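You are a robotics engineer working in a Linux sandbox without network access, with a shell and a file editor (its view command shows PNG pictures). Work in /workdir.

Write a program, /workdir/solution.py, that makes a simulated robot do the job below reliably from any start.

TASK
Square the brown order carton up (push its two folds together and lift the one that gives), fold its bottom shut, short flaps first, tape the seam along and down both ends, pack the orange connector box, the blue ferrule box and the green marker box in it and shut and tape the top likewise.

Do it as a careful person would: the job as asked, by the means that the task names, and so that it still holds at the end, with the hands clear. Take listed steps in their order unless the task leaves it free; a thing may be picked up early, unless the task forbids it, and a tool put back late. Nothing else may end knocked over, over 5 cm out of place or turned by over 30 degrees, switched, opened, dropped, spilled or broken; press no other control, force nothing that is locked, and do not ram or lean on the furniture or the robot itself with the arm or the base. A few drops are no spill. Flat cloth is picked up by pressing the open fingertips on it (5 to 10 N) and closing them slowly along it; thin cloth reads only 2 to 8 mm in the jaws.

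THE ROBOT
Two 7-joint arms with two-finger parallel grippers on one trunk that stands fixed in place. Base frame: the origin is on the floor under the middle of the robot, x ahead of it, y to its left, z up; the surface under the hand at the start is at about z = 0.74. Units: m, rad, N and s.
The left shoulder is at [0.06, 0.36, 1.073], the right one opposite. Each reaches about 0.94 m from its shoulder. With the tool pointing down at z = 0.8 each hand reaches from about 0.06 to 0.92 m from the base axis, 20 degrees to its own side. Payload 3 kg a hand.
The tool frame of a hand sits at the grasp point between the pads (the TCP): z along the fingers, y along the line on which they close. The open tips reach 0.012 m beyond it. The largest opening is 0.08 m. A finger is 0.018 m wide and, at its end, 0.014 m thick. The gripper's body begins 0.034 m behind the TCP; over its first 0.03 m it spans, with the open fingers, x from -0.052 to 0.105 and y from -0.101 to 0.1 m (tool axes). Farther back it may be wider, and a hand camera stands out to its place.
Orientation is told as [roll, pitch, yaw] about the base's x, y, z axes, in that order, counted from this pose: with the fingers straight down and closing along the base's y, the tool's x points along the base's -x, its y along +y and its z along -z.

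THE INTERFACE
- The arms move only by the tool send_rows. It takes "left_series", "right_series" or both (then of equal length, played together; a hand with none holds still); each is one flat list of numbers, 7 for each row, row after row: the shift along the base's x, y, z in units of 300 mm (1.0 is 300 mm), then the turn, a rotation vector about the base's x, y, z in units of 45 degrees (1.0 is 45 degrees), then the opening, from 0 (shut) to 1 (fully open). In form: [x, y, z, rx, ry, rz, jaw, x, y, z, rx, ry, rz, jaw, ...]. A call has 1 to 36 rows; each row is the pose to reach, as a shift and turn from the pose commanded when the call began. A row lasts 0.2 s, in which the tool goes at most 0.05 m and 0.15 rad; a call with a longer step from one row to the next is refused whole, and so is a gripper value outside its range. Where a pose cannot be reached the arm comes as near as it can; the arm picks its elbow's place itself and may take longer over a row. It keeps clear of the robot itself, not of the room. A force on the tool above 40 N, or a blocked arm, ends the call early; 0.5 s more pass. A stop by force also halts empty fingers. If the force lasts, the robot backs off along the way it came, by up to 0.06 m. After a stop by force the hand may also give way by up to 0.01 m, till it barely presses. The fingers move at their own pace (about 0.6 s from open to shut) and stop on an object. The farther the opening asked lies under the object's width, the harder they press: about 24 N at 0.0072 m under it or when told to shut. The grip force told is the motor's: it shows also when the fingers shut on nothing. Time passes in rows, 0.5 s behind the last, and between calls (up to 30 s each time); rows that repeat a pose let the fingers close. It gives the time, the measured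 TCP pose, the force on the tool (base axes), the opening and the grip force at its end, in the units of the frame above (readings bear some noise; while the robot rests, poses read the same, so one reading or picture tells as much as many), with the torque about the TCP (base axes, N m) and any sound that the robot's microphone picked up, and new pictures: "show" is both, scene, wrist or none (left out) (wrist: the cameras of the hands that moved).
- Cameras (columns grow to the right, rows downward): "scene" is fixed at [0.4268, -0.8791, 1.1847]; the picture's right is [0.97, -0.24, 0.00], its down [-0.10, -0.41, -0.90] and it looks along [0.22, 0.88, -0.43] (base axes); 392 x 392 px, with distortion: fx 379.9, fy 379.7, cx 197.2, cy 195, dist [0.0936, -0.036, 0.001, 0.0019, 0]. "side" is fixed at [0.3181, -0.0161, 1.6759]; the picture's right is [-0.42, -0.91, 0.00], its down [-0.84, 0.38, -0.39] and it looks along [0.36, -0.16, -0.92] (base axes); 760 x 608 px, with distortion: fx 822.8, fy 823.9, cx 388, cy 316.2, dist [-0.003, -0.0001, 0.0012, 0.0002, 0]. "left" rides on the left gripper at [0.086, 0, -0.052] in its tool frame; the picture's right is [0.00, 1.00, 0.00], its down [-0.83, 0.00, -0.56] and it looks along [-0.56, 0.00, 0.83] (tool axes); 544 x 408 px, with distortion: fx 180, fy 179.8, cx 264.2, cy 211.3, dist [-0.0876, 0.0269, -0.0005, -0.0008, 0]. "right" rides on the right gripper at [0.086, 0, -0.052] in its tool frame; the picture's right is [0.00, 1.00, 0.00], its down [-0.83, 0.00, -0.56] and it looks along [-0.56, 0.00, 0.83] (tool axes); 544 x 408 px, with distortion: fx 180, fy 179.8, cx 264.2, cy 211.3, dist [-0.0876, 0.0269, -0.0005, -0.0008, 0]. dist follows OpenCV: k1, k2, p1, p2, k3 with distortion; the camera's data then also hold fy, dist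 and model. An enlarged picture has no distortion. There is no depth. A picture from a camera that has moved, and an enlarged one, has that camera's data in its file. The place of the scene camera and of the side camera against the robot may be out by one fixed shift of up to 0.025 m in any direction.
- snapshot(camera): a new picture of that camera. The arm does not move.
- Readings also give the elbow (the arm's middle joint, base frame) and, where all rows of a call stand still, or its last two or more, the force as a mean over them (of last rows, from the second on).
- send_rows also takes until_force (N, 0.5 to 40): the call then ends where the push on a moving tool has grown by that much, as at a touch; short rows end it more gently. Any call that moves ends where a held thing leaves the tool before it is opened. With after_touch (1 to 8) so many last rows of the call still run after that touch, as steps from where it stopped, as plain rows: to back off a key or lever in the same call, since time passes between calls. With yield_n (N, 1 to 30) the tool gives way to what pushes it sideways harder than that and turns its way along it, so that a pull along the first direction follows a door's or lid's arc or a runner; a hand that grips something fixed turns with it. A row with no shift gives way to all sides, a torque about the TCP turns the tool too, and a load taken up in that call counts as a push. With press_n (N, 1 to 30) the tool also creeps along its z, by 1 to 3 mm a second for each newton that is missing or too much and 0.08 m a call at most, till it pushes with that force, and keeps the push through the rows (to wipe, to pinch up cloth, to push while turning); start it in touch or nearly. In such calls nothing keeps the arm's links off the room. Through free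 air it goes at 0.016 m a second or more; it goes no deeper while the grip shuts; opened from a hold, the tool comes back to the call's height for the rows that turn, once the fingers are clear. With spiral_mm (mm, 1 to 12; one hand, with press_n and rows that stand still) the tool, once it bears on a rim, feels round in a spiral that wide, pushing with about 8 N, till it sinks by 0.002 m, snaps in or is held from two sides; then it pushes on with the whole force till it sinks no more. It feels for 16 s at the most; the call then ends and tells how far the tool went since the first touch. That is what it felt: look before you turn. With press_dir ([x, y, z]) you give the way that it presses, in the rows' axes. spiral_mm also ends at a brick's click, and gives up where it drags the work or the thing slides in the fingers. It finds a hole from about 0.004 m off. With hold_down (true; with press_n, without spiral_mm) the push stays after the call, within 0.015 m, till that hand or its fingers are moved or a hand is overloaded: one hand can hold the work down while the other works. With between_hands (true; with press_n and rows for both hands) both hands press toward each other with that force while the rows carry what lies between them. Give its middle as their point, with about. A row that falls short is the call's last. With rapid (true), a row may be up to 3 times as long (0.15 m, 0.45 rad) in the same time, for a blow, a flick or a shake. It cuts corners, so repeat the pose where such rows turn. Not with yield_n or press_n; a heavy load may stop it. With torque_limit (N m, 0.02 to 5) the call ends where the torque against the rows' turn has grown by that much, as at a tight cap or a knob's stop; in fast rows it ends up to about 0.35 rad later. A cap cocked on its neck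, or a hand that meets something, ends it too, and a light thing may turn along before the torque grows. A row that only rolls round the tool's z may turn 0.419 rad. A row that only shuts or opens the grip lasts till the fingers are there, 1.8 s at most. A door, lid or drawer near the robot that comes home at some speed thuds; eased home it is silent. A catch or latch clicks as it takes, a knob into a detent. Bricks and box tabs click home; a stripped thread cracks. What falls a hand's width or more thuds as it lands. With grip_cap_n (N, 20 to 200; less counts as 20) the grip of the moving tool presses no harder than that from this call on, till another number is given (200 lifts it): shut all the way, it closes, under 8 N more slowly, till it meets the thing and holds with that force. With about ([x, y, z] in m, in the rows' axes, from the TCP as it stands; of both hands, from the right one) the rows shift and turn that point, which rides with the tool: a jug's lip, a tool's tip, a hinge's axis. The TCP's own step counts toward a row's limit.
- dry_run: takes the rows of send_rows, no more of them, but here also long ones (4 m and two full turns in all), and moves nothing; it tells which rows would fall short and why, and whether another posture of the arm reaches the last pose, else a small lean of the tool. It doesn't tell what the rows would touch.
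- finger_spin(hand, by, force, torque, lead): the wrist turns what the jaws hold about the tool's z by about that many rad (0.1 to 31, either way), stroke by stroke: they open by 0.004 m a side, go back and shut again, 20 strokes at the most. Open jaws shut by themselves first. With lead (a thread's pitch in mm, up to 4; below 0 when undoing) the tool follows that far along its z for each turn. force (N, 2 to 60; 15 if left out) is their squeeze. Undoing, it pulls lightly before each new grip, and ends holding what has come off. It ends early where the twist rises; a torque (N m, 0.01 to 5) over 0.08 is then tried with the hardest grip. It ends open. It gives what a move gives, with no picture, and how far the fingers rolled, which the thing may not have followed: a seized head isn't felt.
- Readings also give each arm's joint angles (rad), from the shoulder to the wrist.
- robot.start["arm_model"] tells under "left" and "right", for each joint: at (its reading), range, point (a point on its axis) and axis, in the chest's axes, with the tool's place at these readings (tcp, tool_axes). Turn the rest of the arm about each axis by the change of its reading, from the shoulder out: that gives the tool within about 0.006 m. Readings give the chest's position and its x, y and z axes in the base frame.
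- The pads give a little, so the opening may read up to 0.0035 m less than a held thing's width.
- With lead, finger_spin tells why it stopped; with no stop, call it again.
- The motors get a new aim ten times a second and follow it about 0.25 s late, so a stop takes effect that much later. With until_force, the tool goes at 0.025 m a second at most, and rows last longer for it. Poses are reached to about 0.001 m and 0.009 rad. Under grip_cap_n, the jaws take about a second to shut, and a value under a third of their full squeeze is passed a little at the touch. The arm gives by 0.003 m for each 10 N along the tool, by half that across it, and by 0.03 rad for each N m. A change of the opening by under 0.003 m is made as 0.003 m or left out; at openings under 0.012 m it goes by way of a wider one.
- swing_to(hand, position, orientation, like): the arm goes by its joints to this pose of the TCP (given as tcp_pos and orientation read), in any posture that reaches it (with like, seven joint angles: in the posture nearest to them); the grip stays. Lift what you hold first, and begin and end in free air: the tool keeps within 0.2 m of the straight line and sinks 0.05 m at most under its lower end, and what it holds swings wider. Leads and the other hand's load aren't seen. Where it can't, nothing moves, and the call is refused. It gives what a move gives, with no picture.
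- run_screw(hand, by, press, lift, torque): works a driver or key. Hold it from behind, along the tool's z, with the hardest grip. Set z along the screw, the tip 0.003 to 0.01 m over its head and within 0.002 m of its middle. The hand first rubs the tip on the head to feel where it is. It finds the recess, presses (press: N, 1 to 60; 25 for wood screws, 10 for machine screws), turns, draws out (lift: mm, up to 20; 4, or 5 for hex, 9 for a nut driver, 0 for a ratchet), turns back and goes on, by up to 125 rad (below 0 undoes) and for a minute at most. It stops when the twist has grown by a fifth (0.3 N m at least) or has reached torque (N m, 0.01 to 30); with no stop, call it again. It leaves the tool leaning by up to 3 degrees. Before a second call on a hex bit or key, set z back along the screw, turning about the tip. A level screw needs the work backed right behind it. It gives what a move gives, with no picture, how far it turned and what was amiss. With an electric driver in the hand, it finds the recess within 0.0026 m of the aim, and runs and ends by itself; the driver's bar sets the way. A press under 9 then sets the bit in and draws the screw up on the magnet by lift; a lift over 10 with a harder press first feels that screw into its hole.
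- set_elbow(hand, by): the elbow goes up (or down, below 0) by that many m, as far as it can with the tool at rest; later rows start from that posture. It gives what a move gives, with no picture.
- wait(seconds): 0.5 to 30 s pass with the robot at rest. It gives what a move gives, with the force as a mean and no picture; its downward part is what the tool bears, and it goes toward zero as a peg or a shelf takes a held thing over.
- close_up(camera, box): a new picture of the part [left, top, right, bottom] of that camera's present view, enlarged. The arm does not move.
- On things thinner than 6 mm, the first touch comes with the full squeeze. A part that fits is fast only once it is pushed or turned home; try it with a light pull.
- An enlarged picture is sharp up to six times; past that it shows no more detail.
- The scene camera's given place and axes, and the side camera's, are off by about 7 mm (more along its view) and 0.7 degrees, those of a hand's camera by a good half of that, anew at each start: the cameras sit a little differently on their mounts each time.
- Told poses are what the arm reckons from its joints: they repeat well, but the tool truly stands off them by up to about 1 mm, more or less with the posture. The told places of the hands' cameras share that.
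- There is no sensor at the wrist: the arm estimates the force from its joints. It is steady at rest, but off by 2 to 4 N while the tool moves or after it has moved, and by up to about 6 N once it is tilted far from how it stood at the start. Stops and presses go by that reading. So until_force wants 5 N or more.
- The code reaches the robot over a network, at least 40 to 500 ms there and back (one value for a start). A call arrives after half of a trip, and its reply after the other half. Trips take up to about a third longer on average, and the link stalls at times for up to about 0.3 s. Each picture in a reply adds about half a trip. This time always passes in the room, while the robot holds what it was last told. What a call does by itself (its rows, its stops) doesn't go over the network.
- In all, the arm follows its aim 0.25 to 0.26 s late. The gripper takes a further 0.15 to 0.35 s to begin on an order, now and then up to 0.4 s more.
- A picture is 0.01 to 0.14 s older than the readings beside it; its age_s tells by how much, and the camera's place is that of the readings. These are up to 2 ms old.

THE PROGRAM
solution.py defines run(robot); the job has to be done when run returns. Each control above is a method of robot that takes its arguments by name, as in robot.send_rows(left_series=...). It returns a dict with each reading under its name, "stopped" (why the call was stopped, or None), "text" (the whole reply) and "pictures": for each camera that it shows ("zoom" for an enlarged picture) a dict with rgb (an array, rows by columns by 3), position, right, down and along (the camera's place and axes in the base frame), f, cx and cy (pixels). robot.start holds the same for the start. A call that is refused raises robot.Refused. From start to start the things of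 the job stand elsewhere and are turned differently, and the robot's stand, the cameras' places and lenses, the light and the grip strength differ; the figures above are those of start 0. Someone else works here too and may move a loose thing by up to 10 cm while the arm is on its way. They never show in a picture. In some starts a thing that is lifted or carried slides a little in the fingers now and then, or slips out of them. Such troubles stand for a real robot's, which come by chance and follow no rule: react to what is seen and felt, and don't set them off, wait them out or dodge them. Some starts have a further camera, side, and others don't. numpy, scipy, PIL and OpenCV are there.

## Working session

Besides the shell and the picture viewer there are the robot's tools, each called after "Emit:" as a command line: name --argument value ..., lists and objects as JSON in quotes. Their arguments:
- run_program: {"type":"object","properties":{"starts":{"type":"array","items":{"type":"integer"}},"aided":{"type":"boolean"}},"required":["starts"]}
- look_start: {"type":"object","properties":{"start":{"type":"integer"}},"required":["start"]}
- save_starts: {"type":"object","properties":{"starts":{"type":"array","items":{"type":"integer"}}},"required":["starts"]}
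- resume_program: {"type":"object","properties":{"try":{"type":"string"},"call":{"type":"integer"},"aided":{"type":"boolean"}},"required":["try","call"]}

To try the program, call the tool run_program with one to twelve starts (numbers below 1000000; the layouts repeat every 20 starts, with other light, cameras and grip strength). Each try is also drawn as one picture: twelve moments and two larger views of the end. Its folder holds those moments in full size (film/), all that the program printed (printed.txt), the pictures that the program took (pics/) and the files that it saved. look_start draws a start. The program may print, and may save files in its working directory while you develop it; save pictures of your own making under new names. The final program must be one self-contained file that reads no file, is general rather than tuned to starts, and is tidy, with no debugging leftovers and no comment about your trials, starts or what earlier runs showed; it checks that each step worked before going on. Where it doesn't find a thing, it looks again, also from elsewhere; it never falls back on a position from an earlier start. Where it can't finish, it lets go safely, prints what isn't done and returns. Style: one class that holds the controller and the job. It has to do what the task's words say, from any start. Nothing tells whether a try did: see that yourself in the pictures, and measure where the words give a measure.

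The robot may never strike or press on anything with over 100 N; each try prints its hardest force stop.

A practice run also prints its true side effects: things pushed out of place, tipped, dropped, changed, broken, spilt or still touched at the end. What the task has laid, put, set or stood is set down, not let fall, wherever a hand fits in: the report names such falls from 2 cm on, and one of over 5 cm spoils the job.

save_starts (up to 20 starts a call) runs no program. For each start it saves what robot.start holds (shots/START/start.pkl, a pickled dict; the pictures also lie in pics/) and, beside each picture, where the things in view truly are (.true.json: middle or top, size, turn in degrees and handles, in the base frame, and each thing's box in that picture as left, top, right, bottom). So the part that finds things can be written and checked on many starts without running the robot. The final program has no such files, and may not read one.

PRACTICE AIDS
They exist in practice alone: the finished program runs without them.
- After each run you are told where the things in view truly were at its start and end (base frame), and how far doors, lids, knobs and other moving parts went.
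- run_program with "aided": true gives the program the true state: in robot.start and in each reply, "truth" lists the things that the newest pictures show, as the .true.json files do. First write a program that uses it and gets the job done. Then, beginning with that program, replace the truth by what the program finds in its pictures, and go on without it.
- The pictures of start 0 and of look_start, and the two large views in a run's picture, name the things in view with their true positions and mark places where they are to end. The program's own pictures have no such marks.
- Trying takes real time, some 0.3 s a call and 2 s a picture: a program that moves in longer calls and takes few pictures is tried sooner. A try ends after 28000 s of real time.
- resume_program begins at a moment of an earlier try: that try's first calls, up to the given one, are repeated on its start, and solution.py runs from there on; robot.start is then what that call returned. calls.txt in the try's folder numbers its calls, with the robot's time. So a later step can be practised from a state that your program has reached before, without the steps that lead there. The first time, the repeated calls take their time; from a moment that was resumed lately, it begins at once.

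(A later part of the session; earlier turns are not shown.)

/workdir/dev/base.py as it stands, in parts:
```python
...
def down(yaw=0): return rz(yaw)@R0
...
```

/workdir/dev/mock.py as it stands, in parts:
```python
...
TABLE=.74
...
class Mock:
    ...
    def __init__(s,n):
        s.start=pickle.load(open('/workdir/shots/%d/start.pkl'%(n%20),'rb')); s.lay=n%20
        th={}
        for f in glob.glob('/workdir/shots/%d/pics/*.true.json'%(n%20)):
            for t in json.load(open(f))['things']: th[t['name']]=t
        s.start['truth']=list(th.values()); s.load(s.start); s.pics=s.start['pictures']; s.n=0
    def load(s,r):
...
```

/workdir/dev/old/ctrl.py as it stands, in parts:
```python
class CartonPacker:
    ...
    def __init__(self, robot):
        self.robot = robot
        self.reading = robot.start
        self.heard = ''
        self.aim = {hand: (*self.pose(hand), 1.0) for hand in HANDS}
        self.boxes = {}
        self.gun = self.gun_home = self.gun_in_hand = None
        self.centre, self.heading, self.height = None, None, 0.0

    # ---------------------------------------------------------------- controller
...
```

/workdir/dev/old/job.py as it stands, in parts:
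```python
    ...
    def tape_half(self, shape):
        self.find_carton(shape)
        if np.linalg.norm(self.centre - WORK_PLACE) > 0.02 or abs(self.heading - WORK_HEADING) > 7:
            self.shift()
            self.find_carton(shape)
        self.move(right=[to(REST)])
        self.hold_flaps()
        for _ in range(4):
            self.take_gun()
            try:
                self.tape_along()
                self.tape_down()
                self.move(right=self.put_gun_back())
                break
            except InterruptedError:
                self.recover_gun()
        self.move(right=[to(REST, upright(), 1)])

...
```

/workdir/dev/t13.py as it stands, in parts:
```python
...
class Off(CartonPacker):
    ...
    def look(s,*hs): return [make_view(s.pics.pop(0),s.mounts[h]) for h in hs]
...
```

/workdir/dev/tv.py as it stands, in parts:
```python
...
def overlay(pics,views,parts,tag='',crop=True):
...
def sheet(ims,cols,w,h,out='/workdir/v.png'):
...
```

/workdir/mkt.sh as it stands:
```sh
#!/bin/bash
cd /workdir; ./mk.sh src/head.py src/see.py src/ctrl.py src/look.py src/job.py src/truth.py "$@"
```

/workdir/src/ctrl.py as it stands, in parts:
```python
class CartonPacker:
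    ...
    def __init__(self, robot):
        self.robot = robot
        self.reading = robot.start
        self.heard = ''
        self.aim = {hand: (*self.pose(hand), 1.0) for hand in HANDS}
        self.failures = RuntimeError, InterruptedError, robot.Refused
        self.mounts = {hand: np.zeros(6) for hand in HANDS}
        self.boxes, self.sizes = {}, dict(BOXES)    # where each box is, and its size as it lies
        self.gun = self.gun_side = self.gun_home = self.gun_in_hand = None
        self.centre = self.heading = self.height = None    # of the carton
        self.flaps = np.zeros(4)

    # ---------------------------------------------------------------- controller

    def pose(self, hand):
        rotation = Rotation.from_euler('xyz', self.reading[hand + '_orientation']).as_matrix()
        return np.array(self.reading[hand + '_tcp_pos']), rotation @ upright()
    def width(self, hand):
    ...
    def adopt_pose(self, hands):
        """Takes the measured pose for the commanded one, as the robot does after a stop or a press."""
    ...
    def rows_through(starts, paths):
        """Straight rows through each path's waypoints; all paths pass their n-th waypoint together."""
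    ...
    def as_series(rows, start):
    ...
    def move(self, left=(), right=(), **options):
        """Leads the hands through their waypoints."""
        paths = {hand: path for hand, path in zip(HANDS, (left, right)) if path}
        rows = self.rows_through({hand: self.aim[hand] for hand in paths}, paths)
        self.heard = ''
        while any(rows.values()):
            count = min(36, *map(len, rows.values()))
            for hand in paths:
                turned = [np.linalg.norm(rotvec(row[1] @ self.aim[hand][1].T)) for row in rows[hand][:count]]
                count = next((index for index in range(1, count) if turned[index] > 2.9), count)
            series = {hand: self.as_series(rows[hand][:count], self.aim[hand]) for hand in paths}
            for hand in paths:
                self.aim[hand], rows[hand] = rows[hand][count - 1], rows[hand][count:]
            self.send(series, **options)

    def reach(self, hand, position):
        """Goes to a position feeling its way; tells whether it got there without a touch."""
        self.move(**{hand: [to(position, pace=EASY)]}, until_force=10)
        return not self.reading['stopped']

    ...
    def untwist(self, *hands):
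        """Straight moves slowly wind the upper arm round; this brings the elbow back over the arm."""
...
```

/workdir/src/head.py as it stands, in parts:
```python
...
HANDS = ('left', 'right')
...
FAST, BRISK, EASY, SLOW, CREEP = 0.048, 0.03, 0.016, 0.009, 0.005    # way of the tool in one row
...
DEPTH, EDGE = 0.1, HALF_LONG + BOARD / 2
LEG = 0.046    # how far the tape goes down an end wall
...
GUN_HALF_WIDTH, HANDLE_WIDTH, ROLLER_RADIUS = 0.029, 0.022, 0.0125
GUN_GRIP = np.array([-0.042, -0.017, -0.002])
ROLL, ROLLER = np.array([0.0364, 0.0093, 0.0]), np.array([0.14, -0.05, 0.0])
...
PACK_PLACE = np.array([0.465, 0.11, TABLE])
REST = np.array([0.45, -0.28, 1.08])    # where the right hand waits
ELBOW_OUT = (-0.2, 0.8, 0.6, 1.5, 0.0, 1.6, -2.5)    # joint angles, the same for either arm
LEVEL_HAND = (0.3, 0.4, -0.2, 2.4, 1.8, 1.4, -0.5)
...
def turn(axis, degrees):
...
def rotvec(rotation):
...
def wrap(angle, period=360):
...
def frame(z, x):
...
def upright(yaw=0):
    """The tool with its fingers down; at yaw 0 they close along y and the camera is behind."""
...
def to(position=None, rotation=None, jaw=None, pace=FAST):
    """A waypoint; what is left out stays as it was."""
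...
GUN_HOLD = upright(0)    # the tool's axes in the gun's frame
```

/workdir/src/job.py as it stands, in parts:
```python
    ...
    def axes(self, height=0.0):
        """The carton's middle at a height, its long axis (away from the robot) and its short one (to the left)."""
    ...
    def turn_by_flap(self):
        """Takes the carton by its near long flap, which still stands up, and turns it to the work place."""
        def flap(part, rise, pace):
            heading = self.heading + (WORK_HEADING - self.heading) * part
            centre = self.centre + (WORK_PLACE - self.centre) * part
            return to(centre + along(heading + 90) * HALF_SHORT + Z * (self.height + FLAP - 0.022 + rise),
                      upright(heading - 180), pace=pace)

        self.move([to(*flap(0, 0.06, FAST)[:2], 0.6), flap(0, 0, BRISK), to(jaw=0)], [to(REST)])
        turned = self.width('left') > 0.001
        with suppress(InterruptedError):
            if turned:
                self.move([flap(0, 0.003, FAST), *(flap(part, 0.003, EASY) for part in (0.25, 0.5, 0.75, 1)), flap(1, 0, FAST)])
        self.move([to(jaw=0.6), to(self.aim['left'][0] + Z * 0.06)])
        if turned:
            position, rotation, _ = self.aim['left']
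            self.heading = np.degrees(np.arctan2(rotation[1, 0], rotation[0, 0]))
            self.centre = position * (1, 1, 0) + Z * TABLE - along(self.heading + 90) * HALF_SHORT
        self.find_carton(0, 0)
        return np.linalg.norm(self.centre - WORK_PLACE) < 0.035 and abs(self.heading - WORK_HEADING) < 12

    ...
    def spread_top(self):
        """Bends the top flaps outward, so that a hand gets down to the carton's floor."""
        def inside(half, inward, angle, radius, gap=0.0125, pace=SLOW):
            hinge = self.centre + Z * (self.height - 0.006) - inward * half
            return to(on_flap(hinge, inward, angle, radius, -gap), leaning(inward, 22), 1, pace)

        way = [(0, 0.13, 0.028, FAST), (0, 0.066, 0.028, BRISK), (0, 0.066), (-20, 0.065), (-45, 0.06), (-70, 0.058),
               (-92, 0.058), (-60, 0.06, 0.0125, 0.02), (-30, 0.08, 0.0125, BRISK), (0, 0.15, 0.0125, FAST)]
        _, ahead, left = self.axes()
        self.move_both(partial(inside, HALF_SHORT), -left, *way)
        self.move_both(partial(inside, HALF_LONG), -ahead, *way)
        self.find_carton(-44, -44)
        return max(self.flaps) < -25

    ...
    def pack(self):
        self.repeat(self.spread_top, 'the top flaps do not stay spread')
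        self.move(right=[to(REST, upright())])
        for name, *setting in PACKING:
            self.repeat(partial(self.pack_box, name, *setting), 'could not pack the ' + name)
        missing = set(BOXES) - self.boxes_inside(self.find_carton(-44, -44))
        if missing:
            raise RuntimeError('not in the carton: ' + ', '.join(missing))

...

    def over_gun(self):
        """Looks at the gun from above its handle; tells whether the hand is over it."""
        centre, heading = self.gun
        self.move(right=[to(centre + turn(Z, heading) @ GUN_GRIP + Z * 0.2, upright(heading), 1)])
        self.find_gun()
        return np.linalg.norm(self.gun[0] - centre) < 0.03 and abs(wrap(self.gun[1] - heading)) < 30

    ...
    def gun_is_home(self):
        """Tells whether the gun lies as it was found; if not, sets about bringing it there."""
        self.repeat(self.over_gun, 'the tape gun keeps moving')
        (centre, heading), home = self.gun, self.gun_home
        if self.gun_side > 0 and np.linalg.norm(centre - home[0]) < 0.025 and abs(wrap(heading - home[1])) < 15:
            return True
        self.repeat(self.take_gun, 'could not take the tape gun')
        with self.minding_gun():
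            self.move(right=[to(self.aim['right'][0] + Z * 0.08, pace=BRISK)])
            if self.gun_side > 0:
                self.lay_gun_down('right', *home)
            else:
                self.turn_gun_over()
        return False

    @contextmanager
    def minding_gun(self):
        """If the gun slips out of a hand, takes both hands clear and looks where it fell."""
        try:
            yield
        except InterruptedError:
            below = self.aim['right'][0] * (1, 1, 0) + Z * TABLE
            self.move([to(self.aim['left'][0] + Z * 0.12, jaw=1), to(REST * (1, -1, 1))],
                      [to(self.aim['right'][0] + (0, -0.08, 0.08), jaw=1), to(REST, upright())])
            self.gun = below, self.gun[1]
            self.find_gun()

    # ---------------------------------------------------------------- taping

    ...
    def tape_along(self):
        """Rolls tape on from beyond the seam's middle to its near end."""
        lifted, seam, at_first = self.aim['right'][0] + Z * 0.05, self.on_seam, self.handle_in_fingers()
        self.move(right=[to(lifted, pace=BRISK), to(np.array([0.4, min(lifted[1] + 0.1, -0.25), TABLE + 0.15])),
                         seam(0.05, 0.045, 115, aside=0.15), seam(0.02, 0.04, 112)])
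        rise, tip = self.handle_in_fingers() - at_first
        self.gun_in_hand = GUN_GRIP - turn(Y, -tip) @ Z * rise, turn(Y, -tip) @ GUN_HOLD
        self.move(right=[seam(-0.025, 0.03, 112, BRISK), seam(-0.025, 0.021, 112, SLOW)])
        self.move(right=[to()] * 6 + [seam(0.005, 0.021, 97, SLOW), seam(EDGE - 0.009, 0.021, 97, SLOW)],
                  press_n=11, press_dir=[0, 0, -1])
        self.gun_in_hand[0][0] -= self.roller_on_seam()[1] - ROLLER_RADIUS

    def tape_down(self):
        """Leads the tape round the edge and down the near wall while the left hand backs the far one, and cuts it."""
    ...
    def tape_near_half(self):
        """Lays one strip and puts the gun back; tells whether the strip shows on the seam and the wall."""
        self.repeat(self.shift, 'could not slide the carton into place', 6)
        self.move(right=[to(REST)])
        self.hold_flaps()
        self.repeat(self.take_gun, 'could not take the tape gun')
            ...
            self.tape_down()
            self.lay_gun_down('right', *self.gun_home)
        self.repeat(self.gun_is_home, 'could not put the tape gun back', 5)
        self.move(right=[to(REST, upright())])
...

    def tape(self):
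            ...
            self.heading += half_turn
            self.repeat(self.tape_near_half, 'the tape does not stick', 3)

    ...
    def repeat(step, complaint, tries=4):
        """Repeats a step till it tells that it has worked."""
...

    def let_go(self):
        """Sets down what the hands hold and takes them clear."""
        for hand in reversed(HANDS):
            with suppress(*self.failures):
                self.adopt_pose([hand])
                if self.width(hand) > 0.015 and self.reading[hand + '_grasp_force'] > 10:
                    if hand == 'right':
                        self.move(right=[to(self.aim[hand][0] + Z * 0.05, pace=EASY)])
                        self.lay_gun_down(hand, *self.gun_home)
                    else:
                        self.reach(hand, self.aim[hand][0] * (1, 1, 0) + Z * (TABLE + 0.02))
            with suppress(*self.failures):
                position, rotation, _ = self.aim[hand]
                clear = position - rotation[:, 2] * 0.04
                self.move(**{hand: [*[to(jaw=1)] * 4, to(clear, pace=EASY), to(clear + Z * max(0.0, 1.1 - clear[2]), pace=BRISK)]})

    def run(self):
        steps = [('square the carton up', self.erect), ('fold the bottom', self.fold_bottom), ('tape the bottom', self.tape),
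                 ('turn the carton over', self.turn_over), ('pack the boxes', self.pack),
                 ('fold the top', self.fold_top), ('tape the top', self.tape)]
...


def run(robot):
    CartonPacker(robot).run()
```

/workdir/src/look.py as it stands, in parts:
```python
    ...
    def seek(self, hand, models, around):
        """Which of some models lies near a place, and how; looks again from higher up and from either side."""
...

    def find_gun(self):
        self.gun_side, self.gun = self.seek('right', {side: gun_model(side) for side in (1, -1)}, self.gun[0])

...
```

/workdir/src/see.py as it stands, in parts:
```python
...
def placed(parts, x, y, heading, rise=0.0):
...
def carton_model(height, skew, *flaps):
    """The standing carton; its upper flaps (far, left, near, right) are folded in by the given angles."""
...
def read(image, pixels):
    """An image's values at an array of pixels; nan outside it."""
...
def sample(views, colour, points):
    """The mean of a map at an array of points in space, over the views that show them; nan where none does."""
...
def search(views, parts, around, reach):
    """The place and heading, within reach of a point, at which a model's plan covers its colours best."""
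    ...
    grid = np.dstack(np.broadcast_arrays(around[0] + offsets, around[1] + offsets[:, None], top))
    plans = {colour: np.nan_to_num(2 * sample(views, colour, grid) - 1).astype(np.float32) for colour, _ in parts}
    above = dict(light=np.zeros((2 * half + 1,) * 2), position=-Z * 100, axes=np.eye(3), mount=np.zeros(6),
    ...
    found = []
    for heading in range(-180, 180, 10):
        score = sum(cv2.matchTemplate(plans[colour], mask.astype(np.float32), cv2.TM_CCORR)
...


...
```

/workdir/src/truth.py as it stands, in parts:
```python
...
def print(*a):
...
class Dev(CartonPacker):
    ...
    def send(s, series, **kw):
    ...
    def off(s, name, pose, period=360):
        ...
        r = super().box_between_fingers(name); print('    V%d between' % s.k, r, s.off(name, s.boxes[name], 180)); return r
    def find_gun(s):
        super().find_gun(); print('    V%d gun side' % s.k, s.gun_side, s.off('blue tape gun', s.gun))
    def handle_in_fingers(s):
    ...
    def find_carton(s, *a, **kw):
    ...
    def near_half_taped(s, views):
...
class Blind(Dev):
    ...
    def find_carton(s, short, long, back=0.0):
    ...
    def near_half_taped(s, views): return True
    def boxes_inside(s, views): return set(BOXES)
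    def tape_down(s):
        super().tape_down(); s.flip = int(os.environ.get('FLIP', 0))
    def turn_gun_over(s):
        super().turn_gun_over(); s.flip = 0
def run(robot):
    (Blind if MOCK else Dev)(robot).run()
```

View /workdir/v.png

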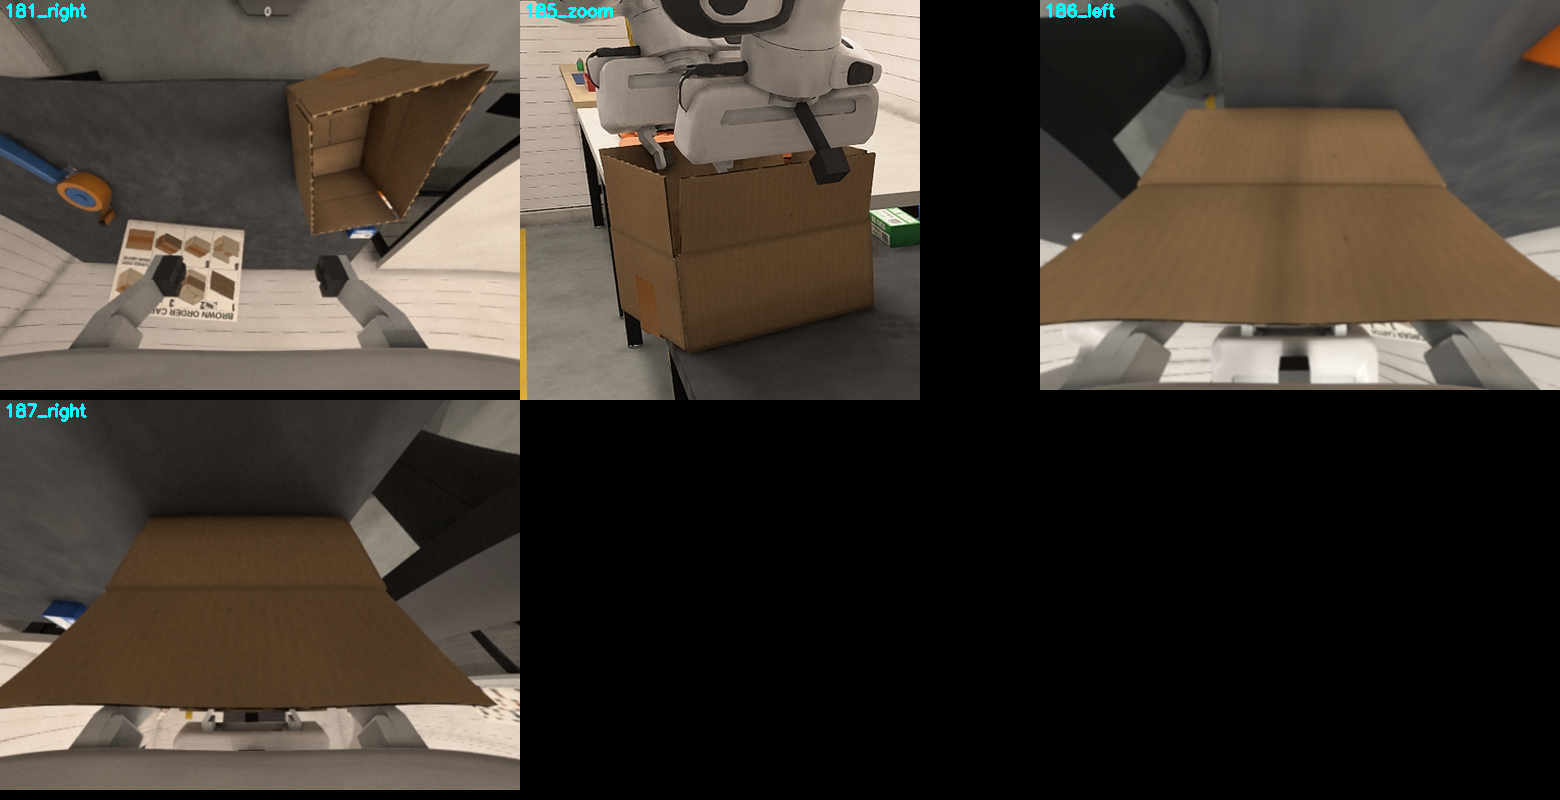

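```bash
cd /workdir; cat > dev/t17.py <<'E'
import pickle,numpy as np,cv2,json,glob
ims=[]
for n in range(20):
    S=pickle.load(open('/workdir/shots/%d/start.pkl'%n,'rb')); acc=np.zeros((300,200,3)); cnt=np.zeros((300,200,1))
    ys,xs=np.meshgrid(0.6-np.arange(300)*.005,np.arange(200)*.005+0.05,indexing='ij'); P=np.dstack([xs,ys,np.full_like(xs,.74)])
    out=np.zeros((300,200,3),np.uint8)
    for c in ('scene','side','left','right'):
        p=S['pictures'].get(c)
        if p is None: continue
        L=(P-p['position'])@np.array([p['right'],p['down'],p['along']]).T
        K=np.array([[p['f'],0,p['cx']],[0,p['fy'],p['cy']],[0,0,1]]); im=cv2.undistort(p['rgb'],K,np.array(p['dist'],float))
        if c in('left','right'): im=im[:250]
        u=(L[...,0]/np.maximum(L[...,2],.01)*p['f']+p['cx']).astype(np.float32); v=(L[...,1]/np.maximum(L[...,2],.01)*p['fy']+p['cy']).astype(np.float32)
        r=cv2.remap(im,u,v,cv2.INTER_LINEAR); ok=(u>3)&(v>3)&(u<im.shape[1]-3)&(v<im.shape[0]-3)
        if c!='side': out[ok]=r[ok]
    out=np.ascontiguousarray((255*(out/255.)**.7).astype(np.uint8)[...,::-1])
    for x in (.2,.3,.4): cv2.line(out,(int((x-.05)/.005),0),(int((x-.05)/.005),300),(0,255,0) if x==.3 else (0,160,255),1)
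    cv2.putText(out,str(n),(150,20),0,.6,(0,255,255),2); ims.append(out[:, :150+10][:, :160]); cv2.putText(ims[-1],str(n),(2,20),0,.6,(0,255,255),2)
cv2.imwrite('/workdir/v.png',np.vstack([np.hstack(ims[:10]),np.hstack(ims[10:])]))
E
python dev/t17.py
```

```text
(no output)
```

View /workdir/v.png

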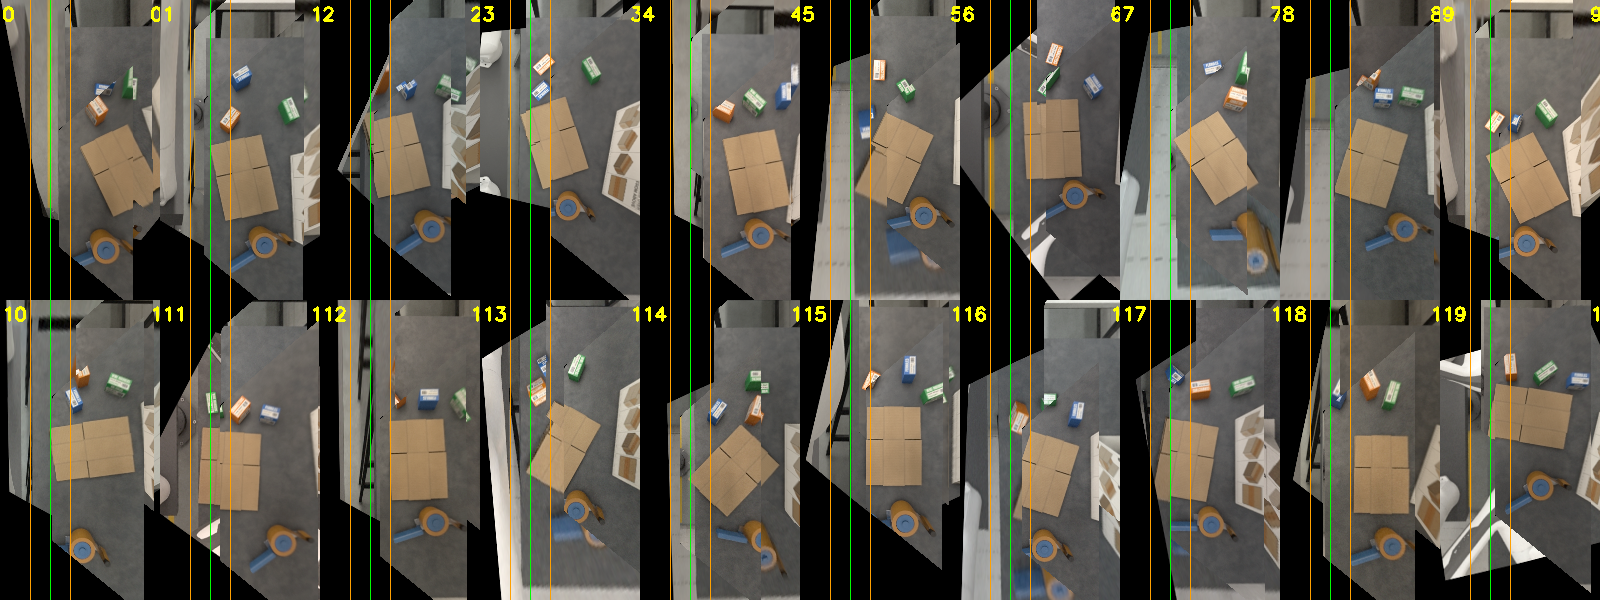

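```bash
cd /workdir; cat > dev/t18.py <<'E'
exec(open('/workdir/dev/t13.py').read().split('for run in')[0])
ims=[]
for run in sys.argv[1:]:
    run,*only=run.split(':')
    for l in open('/workdir/runs/%s/log.txt'%run):
        m=re.search(r'V(\d+) taped (\w+)',l)
        if not m or only and m[1] not in only[0].split(','): continue
        (tag,kind,pics,st,T,r),=load('%s/views/%03d_*'%(run,int(m[1]))); s=Off(); s.__dict__.update(st); s.pics=list(pics); s.overlook=lambda *a:V
        V=s.look(*HANDS); s.find_carton(90,90)
        top, ahead, left = s.axes(s.height)
        line = np.array([*(top - ahead * place for place in np.linspace(0, EDGE - 0.01, 12)),*(top - ahead * EDGE - Z * drop for drop in np.linspace(0.012, LEG - 0.012, 4))])
        w = sample(V[1:], 'warmth', line[:, None] + left * np.array([-0.009, 0.009, -0.05, 0.05])[:, None])
        print(tag[:10],m[2],s.near_half_taped(V[1:]),((w[:,:2].min(1)-w[:,2:].mean(1))*100).round().astype(int))
        im=overlay(pics[1:],V[1:],[('card',placed(carton_model(s.height,0,90,90,90,90),*s.centre[:2],s.heading)[0][1])],tag[:10]+m[2])[0]; ims.append(im)
sheet(ims,5,310,330)
E
python dev/t18.py 045_start5 045_start10 045_start17 045_start4
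```

```text
045:5 019_ True True [54 55 53 53 54 54 54 55 55 56 57 60 64 65 60 62]
045:5 026_ True True [50 52 54 52 52 53 52 55 55 51 54 57 65 66 67 63]
045:5 043_ False False [-1 35 56 55 55 54 51 50 51 49 51 54 76 69 69 66]
045:5 048_ True True [51 54 56 53 54 54 54 53 52 53 49 53 73 70 69 66]
045:5 055_ True True [51 50 51 51 52 53 50 53 52 50 51 52 74 65 68 64]
045:10 021 True True [49 52 50 47 47 47 46 46 46 44 46 53 81 77 80 73]
045:10 028 True True [48 49 50 41 46 48 49 48 46 47 51 52 82 78 83 83]
045:10 047 True True [51 49 48 48 47 47 46 46 43 45 44 48 83 77 73 72]
045:10 054 True True [51 48 49 47 46 46 46 45 44 45 47 51 79 68 78 74]
045:17 024 False False [ -6  -6 -18  -6  -5  -3  -4  -1 -12  -9  -1   0   1   0   0   0]
045:17 029 True True [48 48 49 48 49 48 47 47 48 48 49 51 82 83 79 73]
045:17 038 False False [49 51 49 47 30  0 -2  0 -1  0  1 -2 -1  0  0 -1]
045:17 043 True True [49 50 49 47 48 48 46 48 49 48 47 49 82 79 81 85]
045:4 019_ True True [54 52 57 56 55 55 58 53 55 55 53 57 63 58 62 53]
045:4 026_ True True [54 54 56 56 53 59 55 56 53 53 58 55 68 57 61 66]
```

View /workdir/v.png

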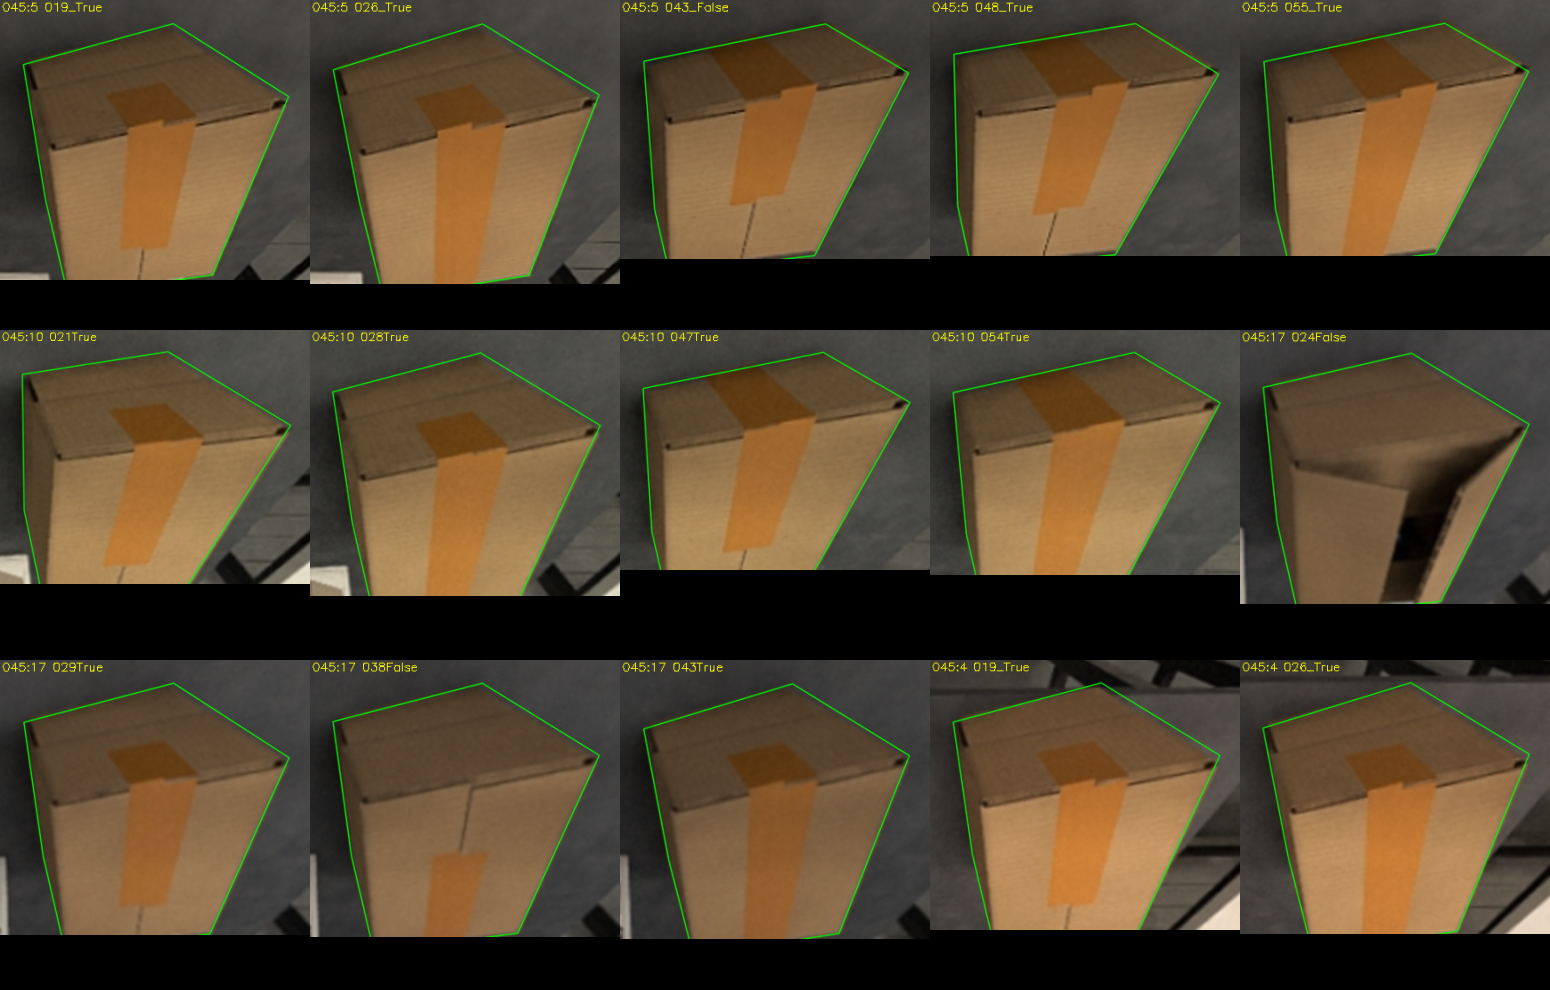

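```bash
cd /workdir; for s in 5 10; do grep -h 'handle\|tape_along\|hold_flaps' runs/045_start$s/log.txt | sed 's/  */ /g; s/<tape_near_half//; s/M\[[^]]*\]//; s/\[ /[/g' | cut -c1-130 | tail -22 | head -$((s==5?15:7)); echo; done
```

```text
#116 t306 tape_along |r p[0.442 0.107 1.148] w22.0 g26  
 V24 handle -7.3 mm 2.0 deg
#118 t309 tape_along |r p[0.486 0.116 1.128] w22.0 g26  
#119 t314 tape_along |r p[0.408 0.096 1.12 ] e[1. -0.1 -10.8] F[-1. 1. 10.] w22.0 g26  heard: rip, rip, rip 
#197 t549 hold_flaps |l p[0.591 0.141 0.859] e[0.5 -0.7 3.4] F[-3. -0. 9.] 
 V40 handle -3.6 mm -0.1 deg
#204 t566 tape_along |r p[0.438 0.107 1.07 ] w22.0 g25  
 V41 handle -6.8 mm 2.7 deg
#206 t568 tape_along |r p[0.483 0.115 1.05 ] w22.0 g26  
#207 t574 tape_along |r p[0.404 0.095 1.042] e[-0.1 0.1 -11.3] F[1. 4. 5.] w22.0 g26  heard: rip, rip 
#227 t633 hold_flaps |l p[0.592 0.139 0.859] e[-0.1 -0.3 3.4] F[-2. -0. 8.] 
 V45 handle -4.3 mm 0.1 deg
#234 t649 tape_along |r p[0.439 0.11 1.069] w22.0 g26  
 V46 handle -6.8 mm 0.5 deg
#236 t651 tape_along |r p[0.484 0.117 1.05 ] w22.0 g26  

#87 t201 tape_along |r p[0.439 0.109 1.147] w21.8 g40  
 V19 handle -2.2 mm -0.5 deg
#89 t203 tape_along |r p[0.485 0.116 1.127] w21.8 g40  
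#90 t208 tape_along |r p[0.405 0.105 1.123] e[0.8 -0. -8.6] F[5. -1. 9.] w21.8 g40  heard: rip, rip, rip 
#119 t292 hold_flaps |l p[0.594 0.142 0.939] e[1. -0.1 5.2] F[-1. 2. 14.] 
 V25 handle -3.0 mm 0.4 deg
#126 t307 tape_along |r p[0.442 0.106 1.146] w21.8 g40  
```

```bash
cd /workdir; python - <<'E'
def sub(p,a,b,n=1):
    s=open(p).read(); assert s.count(a)>=1,(p,a); open(p,'w').write(s.replace(a,b))
def between(p,a,b,new):
    s=open(p).read(); i=s.index(a); j=s.index(b,i); open(p,'w').write(s[:i]+new+s[j:])
# vision
sub('src/see.py',"np.nan_to_num(2 * sample(views, colour, grid) - 1)","np.nan_to_num(2 * sample(views, colour, grid) - 1, nan=-0.3)")
sub('src/see.py',"for heading in range(-180, 180, 10):","for heading in range(-180, 180, 4):")
# controller
between('src/ctrl.py',"        rows = self.rows_through({hand: self.aim[hand] for hand in paths}, paths)","    def reach(",'''        self.heard = ''
        while any(paths.values()):
            rows = self.rows_through(self.aim, paths)
            count = min(36, *map(len, rows.values()))
            for hand in paths:
                turned = [np.linalg.norm(rotvec(row[1] @ self.aim[hand][1].T)) for row in rows[hand][:count]]
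                count = next((index for index in range(1, count) if turned[index] > 2.9), count)
            series = {hand: self.as_series(rows[hand][:count], self.aim[hand]) for hand in paths}
            for hand in paths:
                self.aim[hand], paths[hand] = rows[hand][count - 1], [to(*row) for row in rows[hand][count:]]
            self.send(series, **options)

''')
sub('src/look.py',"""    def find_gun(self):
        self.gun_side, self.gun = self.seek('right',""","""    def find_gun(self, hand):
        self.gun_side, self.gun = self.seek(hand,""")
sub('src/ctrl.py',"""        self.gun = self.gun_side = self.gun_home = self.gun_in_hand = None
""","""        self.gun = self.gun_home = self.gun_in_hand = None
        self.gun_side = 1    # -1 if it lies on its wrong face
""")
sub('src/job.py',"""        way = [(0, 0.13, 0.028, FAST), (0, 0.066, 0.028, BRISK), (0, 0.066), (-20, 0.065), (-45, 0.06), (-70, 0.058),""",
"""        way = [(0, 0.13, 0.028, FAST), (0, 0.073, 0.028, BRISK), (0, 0.073), (-25, 0.072), (-45, 0.063), (-70, 0.058),""")
sub('src/job.py',"[to()] * 6 + [seam(0.005","[to()] * 10 + [seam(0.005")
sub('src/head.py',"""REST = np.array([0.45, -0.28, 1.08])    # where the right hand waits
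""","""REST = {'left': np.array([0.45, 0.28, 1.08]), 'right': np.array([0.45, -0.28, 1.08])}
MAKE_WAY, HAND_OVER = np.array([0.44, -0.66, 1.08]), np.array([0.47, -0.18, 1.08])
GUN_WAY, GUN_SPOT = np.array([0.44, -0.25, TABLE + 0.15]), np.array([0.46, -0.3, TABLE])
RIGHT_SHOULDER = np.array([0.06, -0.36, TABLE])
""")
between('src/job.py',"    def over_gun(self):","    # ---------------------------------------------------------------- taping",'''    def gun_grip(self):
        """Where the fingers take the gun as it lies, and the same point in the gun's frame."""
        (centre, heading), grip = self.gun, GUN_GRIP * (1, self.gun_side, 1)
        return centre + turn(Z, heading) @ grip + Z * GUN_HALF_WIDTH, grip

    def over_gun(self, hand):
        """Looks at the gun from above its handle; tells whether it still lies as it did."""
        (centre, heading), side = self.gun, self.gun_side
        self.move(**{hand: [to(self.gun_grip()[0] + Z * 0.17, upright(heading), 1)]})
        self.find_gun(hand)
        return np.linalg.norm(self.gun[0] - centre) < 0.03 and abs(wrap(self.gun[1] - heading)) < 30 and self.gun_side == side

    def take_gun(self, hand):
        """Takes the gun by its handle; tells whether the hand has it."""
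        if not self.over_gun(hand):
            return False
        place, grip = self.gun_grip()
        self.move(**{hand: [to(place + Z * 0.055, upright(self.gun[1]), 0.6)]})
        if self.reach(hand, place) and self.grip_handle(hand, grip):
            self.gun_home = self.gun_home or self.gun
            return True
        self.move(**{hand: [*[to(jaw=0.6)] * 3, to(place + Z * 0.1)]})
        return False

    def grip_handle(self, hand, grip):
        self.move(**{hand: [to(jaw=0)]})
        self.gun_in_hand = grip, GUN_HOLD
        return abs(self.width(hand) - HANDLE_WIDTH) < 0.004

    def gun_at(self, roller, rotation, pace=FAST):
        """A waypoint that brings the gun's roller to a point, with the gun's axes as given."""
        grip, hold = self.gun_in_hand
        return to(roller + rotation @ (grip - ROLLER), rotation @ hold, pace=pace)

    def on_seam(self, place, height, pitch, pace=FAST, aside=0.0):
        """The roller by the seam: `place` counts toward the robot, and at pitch 90 the nose is down."""
        top, ahead, left = self.axes(self.height)
        nose = turn(left, -pitch) @ -ahead
        return self.gun_at(top - ahead * place - left * aside + Z * height, frame(-left, nose), pace)

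    def lay_gun_down(self, hand, centre, heading, *way):
        rotation = turn(Z, heading)
        roller = centre + rotation @ ROLLER + Z * GUN_HALF_WIDTH
        self.move(**{hand: [*way, self.gun_at(roller + Z * 0.03, rotation), self.gun_at(roller + Z * 0.002, rotation, 0.012),
                            *[to(jaw=0.6)] * 3, self.gun_at(roller + Z * 0.12, rotation)]})
        self.gun = centre, heading

    def put_gun_back(self):
        self.lay_gun_down('right', *self.gun_home, to(GUN_WAY, upright(self.gun_home[1])))

    def pass_gun(self):
        """The left hand, which holds the gun from its wrong face, hands it to the right one nose down."""
        grip = HAND_OVER + Z * 0.033
        self.move([to(GUN_WAY, upright(45)), to(HAND_OVER, frame(-Y, Z))])
        self.move(right=[to(grip - Y * 0.2, frame(Y, Z), 0.8), to(grip - Y * 0.06), to(grip, pace=EASY)])
        if not self.grip_handle('right', GUN_GRIP - X * 0.033):
            raise RuntimeError('could not pass the tape gun on')
        self.move([*[to(jaw=0.8)] * 5, to(HAND_OVER + Y * 0.1, pace=BRISK), to(REST['left'], upright())])
        self.gun_side = 1

    def gun_is_home(self):
        """Tells whether the gun lies as it was found; if not, brings it nearer to that.

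        The left hand helps where the gun lies on its wrong face, too near for the right arm or turned away from it.
        """
        place, heading = self.gun_grip()[0], wrap(self.gun[1])
        handy = self.gun_side > 0 and heading > -55 and np.linalg.norm(place - RIGHT_SHOULDER) > 0.31
        hand = 'right' if handy or place[1] < -0.4 else 'left'
        if hand == 'left':
            self.move(right=[to(MAKE_WAY, upright())])
        elif not self.over_gun(hand):
            return False
        (centre, heading), home = self.gun, self.gun_home
        if self.gun_side > 0 and np.linalg.norm(centre - home[0]) < 0.025 and abs(wrap(heading - home[1])) < 15:
            return True
        if self.take_gun(hand):
            with self.minding_gun(hand):
                self.move(**{hand: [to(self.aim[hand][0] + Z * 0.03, pace=BRISK)]})
                if (hand, self.gun_side) == ('left', -1):
                    self.pass_gun()
                    self.put_gun_back()
                else:
                    self.lay_gun_down(hand, *(home if (hand, self.gun_side) == ('right', 1) else (GUN_SPOT, 0)))
        if hand == 'left':
            self.move([to(self.aim[hand][0] * (1, 1, 0) + Z * REST[hand][2]), to(REST[hand], upright())])
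            self.untwist(*HANDS)
        return False

    @contextmanager
    def minding_gun(self, hand):
        """If the gun slips out of a hand, takes both hands clear and looks where it fell."""
        try:
            yield
        except InterruptedError as slip:
            below = self.aim['left' if 'left hand' in str(slip) else 'right'][0] * (1, 1, 0) + Z * TABLE
            self.move(*([to(self.aim[hand][0] + (0, side * 0.06, 0.1), jaw=1), to(REST[hand], upright())]
                        for hand, side in zip(HANDS, (1, -1))))
            self.untwist(*HANDS)
            self.gun = below, self.gun[1]
            self.find_gun('right')

''')
s=open('src/job.py').read()
s=s.replace("minding_gun(self, hand)","minding_gun(self)").replace("minding_gun(hand)","minding_gun()")
s=s.replace("[to(REST)]","[to(REST['right'])]").replace("to(REST, upright())","to(REST['right'], upright())")
s=s.replace("to(np.array([0.4, min(lifted[1] + 0.1, -0.25), TABLE + 0.15])),\n","to(GUN_WAY),\n")
s=s.replace("""        self.move(right=[to(lifted, pace=BRISK), to(GUN_WAY),
                         seam(0.05, 0.045, 115, aside=0.15), seam(0.02, 0.04, 112)])""","""        self.move(right=[to(lifted, pace=BRISK), to(GUN_WAY), seam(0.05, 0.045, 115, aside=0.15), seam(0.02, 0.04, 112)])""")
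s=s.replace("self.repeat(self.take_gun, 'could not take the tape gun')","self.repeat(partial(self.take_gun, 'right'), 'could not take the tape gun')")
s=s.replace("""            self.lay_gun_down('right', *self.gun_home)
        self.repeat(self.gun_is_home, 'could not put the tape gun back', 5)""","""            self.put_gun_back()
        self.repeat(self.gun_is_home, 'could not put the tape gun back', 10)""")
s=s.replace("'the tape does not stick', 3)","'the tape does not stick', 6)")
open('src/job.py','w').write(s)
between('src/job.py',"    def let_go(self):","    def run(self):",'''    def let_go(self):
        """Sets down what the hands hold and takes them clear."""
        def retreat(position, rotation, _):
            clear = position - rotation[:, 2] * 0.04
            return [*[to(jaw=1)] * 4, to(clear, pace=EASY), to(clear + Z * max(0.0, 1.1 - clear[2]), pace=BRISK)]

        for hand in HANDS:
            with suppress(*self.failures):
                self.adopt_pose([hand])
                if self.width(hand) > 0.015 and self.reading[hand + '_grasp_force'] > 10:
                    if hand == 'right':
                        self.move(right=[to(self.aim[hand][0] + Z * 0.05, pace=EASY)])
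                        self.put_gun_back()
                    else:
                        self.reach(hand, self.aim[hand][0] * (1, 1, 0) + Z * (TABLE + 0.02))
        with suppress(*self.failures):
            self.move(*(retreat(*self.aim[hand]) for hand in HANDS))

''')
sub('src/truth.py',"""    def find_gun(s):
        super().find_gun(); print('    V%d gun side' % s.k, s.gun_side, s.off('blue tape gun', s.gun))""","""    def find_gun(s, hand):
        super().find_gun(hand); print('    V%d gun side' % s.k, s.gun_side, np.round(s.gun[0][:2], 3), round(s.gun[1]), s.off('blue tape gun', s.gun))""")
between('src/truth.py',"    def tape_down(s):","def run(robot)",'''    def tape_down(s):
        super().tape_down()
        if os.environ.get('DROP'):
            x, y, h, f = eval(os.environ['DROP']); s.fell = np.array([x, y, TABLE]), h; s.flip = f; s.robot.rb.r['right_grip_width'] = 0; raise InterruptedError('right hand')
    def find_gun(s, hand):
        if getattr(s, 'fell', None): s.gun, s.fell = s.fell, None
        super().find_gun(hand)
    def pass_gun(s):
        super().pass_gun(); s.flip = 0
''')
E
grep -n "REST" src/*.py | cut -c1-140; ./mkt.sh; python dev/mock.py 17 13 4 0| grep 'mock\|gun\|tape'; for d in '.356,-.246,-42,0' '.45,-.15,-100,0' '.45,-.15,80,1' '.4,-.2,0,1' '.45,-.45,10,1' '.45,-.2,130,0'; do echo $d; DROP=$d python dev/mock.py 17| grep 'mock\|gun' | cut -c1-130; tail -1 /tmp/mock/0_start17/log.txt; done
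```

```text
src/head.py:42:REST = {'left': np.array([0.45, 0.28, 1.08]), 'right': np.array([0.45, -0.28, 1.08])}
src/job.py:144:        self.move([to(*flap(0, 0.06, FAST)[:2], 0.6), flap(0, 0, BRISK), to(jaw=0)], [to(REST['right'])])
src/job.py:292:        self.move(right=[to(REST['right'], upright())])
src/job.py:358:        self.move([*[to(jaw=0.8)] * 5, to(HAND_OVER + Y * 0.1, pace=BRISK), to(REST['left'], upright())])
src/job.py:385:            self.move([to(self.aim[hand][0] * (1, 1, 0) + Z * REST[hand][2]), to(REST[hand], upright())])
src/job.py:396:            self.move(*([to(self.aim[hand][0] + (0, side * 0.06, 0.1), jaw=1), to(REST[hand], upright())]
src/job.py:460:        self.move(right=[to(REST['right'])])
src/job.py:468:        self.move(right=[to(REST['right'], upright())])
mock 17: calls 260, t 644 swings 20 
mock 13: calls 261, t 642 swings 21 
mock 4: calls 260, t 651 swings 20 
mock 0: calls 262, t 661 swings 22 
tape_along spheres 0.017 L13 #246 row 12 wr- body
tape_down left leaf 0.004 L17 #211 row 1 13 l7
tape_down left elbow 0.155 L17 #211 row 1 [-0.1 1.1 0.5 1.1 -0.1 1.7 -2.6]
tape_down right elbow 0.133 L13 #251 row 4 [ 2.4 -1.4 -1.6 2.6 1.8 0.2 -0.8]
.356,-.246,-42,0
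mock 17: calls 347, t 791 swings 31 
lay_gun_down left elbow 0.134 L17 #97 row 11 [ 0.9 1.1 0.3 1.1 -0.3 1. 1.2]
gun_is_home right leaf 0.020 L17 #167 row 0 17 nose
lay_gun_down right leaf 0.021 L17 #340 row 0 17 nose
The carton is packed and taped.
.45,-.15,-100,0
mock 17: calls 351, t 809 swings 35 
lay_gun_down left elbow 0.138 L17 #269 row 18 [ 1.1 1.1 -0.1 1.1 0.1 0.9 1.1]
gun_is_home right leaf 0.020 L17 #169 row 0 17 nose
lay_gun_down right leaf 0.021 L17 #344 row 0 17 nose
The carton is packed and taped.
.45,-.15,80,1
mock 17: calls 332, t 818 swings 36 
over_gun left margin 0.036 L17 #91 row 8 [ 0.9 0.3 0. 2. -0. 0.9 2. ] [ 0.43 -0.1 0.96]
take_gun left margin 0.078 L17 #93 row 0 [ 1.7 0.7 -0.8 1.7 0.6 1. 2. ] [ 0.43 -0.19 0.9 ]
pass_gun spheres -0.015 L17 #263 row 0 tip roll
pass_gun arms 0.009 L17 #263 row 0 fing fing
The carton is packed and taped.
.4,-.2,0,1
mock 17: calls 332, t 819 swings 36 
pass_gun left elbow 0.127 L17 #154 row 17 [-0.4 1.4 1.7 2. 1.6 -0.1 0.2]
pass_gun spheres -0.015 L17 #263 row 4 tip roll
pass_gun arms 0.009 L17 #98 row 21 fing fing
The carton is packed and taped.
.45,-.45,10,1
mock 17: calls 368, t 868 swings 36 
lay_gun_down right leaf 0.010 L17 #346 row 6 17 nose
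take_gun left elbow 0.165 L17 #103 row 3 [ 0.8 1. 0.4 1.3 -0.4 0.9 1.3]
pass_gun left elbow 0.149 L17 #106 row 17 [-0.4 1.4 1.7 2. 1.6 0. 0.2]
pass_gun spheres -0.015 L17 #290 row 4 tip roll
pass_gun arms 0.009 L17 #288 row 21 fing fing
lay_gun_down right mast -0.009 L17 #176 row 14 fore
lay_gun_down right elbow 0.142 L17 #176 row 23 [ 1.2 1.3 -1.2 2.7 1.7 1.2 -1.4]
The carton is packed and taped.
.45,-.2,130,0
mock 17: calls 304, t 709 swings 24 
lay_gun_down right leaf 0.014 L17 #98 row 12 17 nose
The carton is packed and taped.
```

```bash
cd /workdir; python - <<'E'
def sub(p,a,b,n=1):
    s=open(p).read(); assert s.count(a)>=1,(p,a); open(p,'w').write(s.replace(a,b))
sub('src/job.py',"""        hand = 'right' if handy or place[1] < -0.4 else 'left'
        if hand == 'left':
            self.move(right=[to(MAKE_WAY, upright())])
""","""        hand = 'right' if handy or heading > 55 or place[1] < -0.4 else 'left'
        if hand == 'left':
            self.move(right=[to(MAKE_WAY, upright())])
            self.untwist('right')
""")
sub('src/head.py',"np.array([0.46, -0.3, TABLE])","np.array([0.44, -0.26, TABLE])")
E
./mkt.sh; for d in '.45,-.15,80,1' '.45,-.45,10,1' '.36,-.2,50,1' '.45,-.2,-170,0'; do echo $d; DROP=$d python dev/mock.py 17| grep 'mock\|gun' | grep -v 'fing\|tip roll'| cut -c1-130; tail -1 /tmp/mock/0_start17/log.txt; done
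cat > dev/y2.py <<'E'

class _Late(Dev):
    """Takes up a try at its open-top carton."""
    def run(s):
        st = pickle.load(open('/workdir/runs/045_start4/views/027_find_carton.pkl', 'rb'))[2]; st.pop('hands'); s.__dict__.update(st)
        s.find_carton(0, 0); print(s.spread_top())
def run(robot): _Late(robot).run()
E
./mkt.sh dev/y2.py; ls runs/045_start4/views | tail -2
```

```text
.45,-.15,80,1
mock 17: calls 367, t 874 swings 35 
pass_gun left elbow 0.154 L17 #107 row 17 [-0.4 1.3 1.7 2. 1.6 0. 0.2]
The carton is packed and taped.
.45,-.45,10,1
mock 17: calls 367, t 866 swings 35 
pass_gun left elbow 0.154 L17 #107 row 17 [-0.4 1.3 1.7 2. 1.6 0. 0.2]
The carton is packed and taped.
.36,-.2,50,1
mock 17: calls 333, t 821 swings 37 
over_gun left margin 0.020 L17 #150 row 11 [ 1.1 0.4 0.1 1.9 -0.1 0.9 2.1] [ 0.32 -0.22 0.94]
take_gun left margin 0.021 L17 #152 row 0 [ 1.1 0.5 0.1 1.9 -0.1 0.8 2.1] [ 0.32 -0.22 0.9 ]
gun_is_home left margin 0.101 L17 #155 row 0 [ 1.2 0.7 -0.1 1.9 0.1 0.6 2. ] [ 0.32 -0.22 0.8 ]
The carton is packed and taped.
.45,-.2,-170,0
mock 17: calls 359, t 829 swings 35 
The carton is packed and taped.
026_find_carton.pkl
027_find_carton.pkl
```

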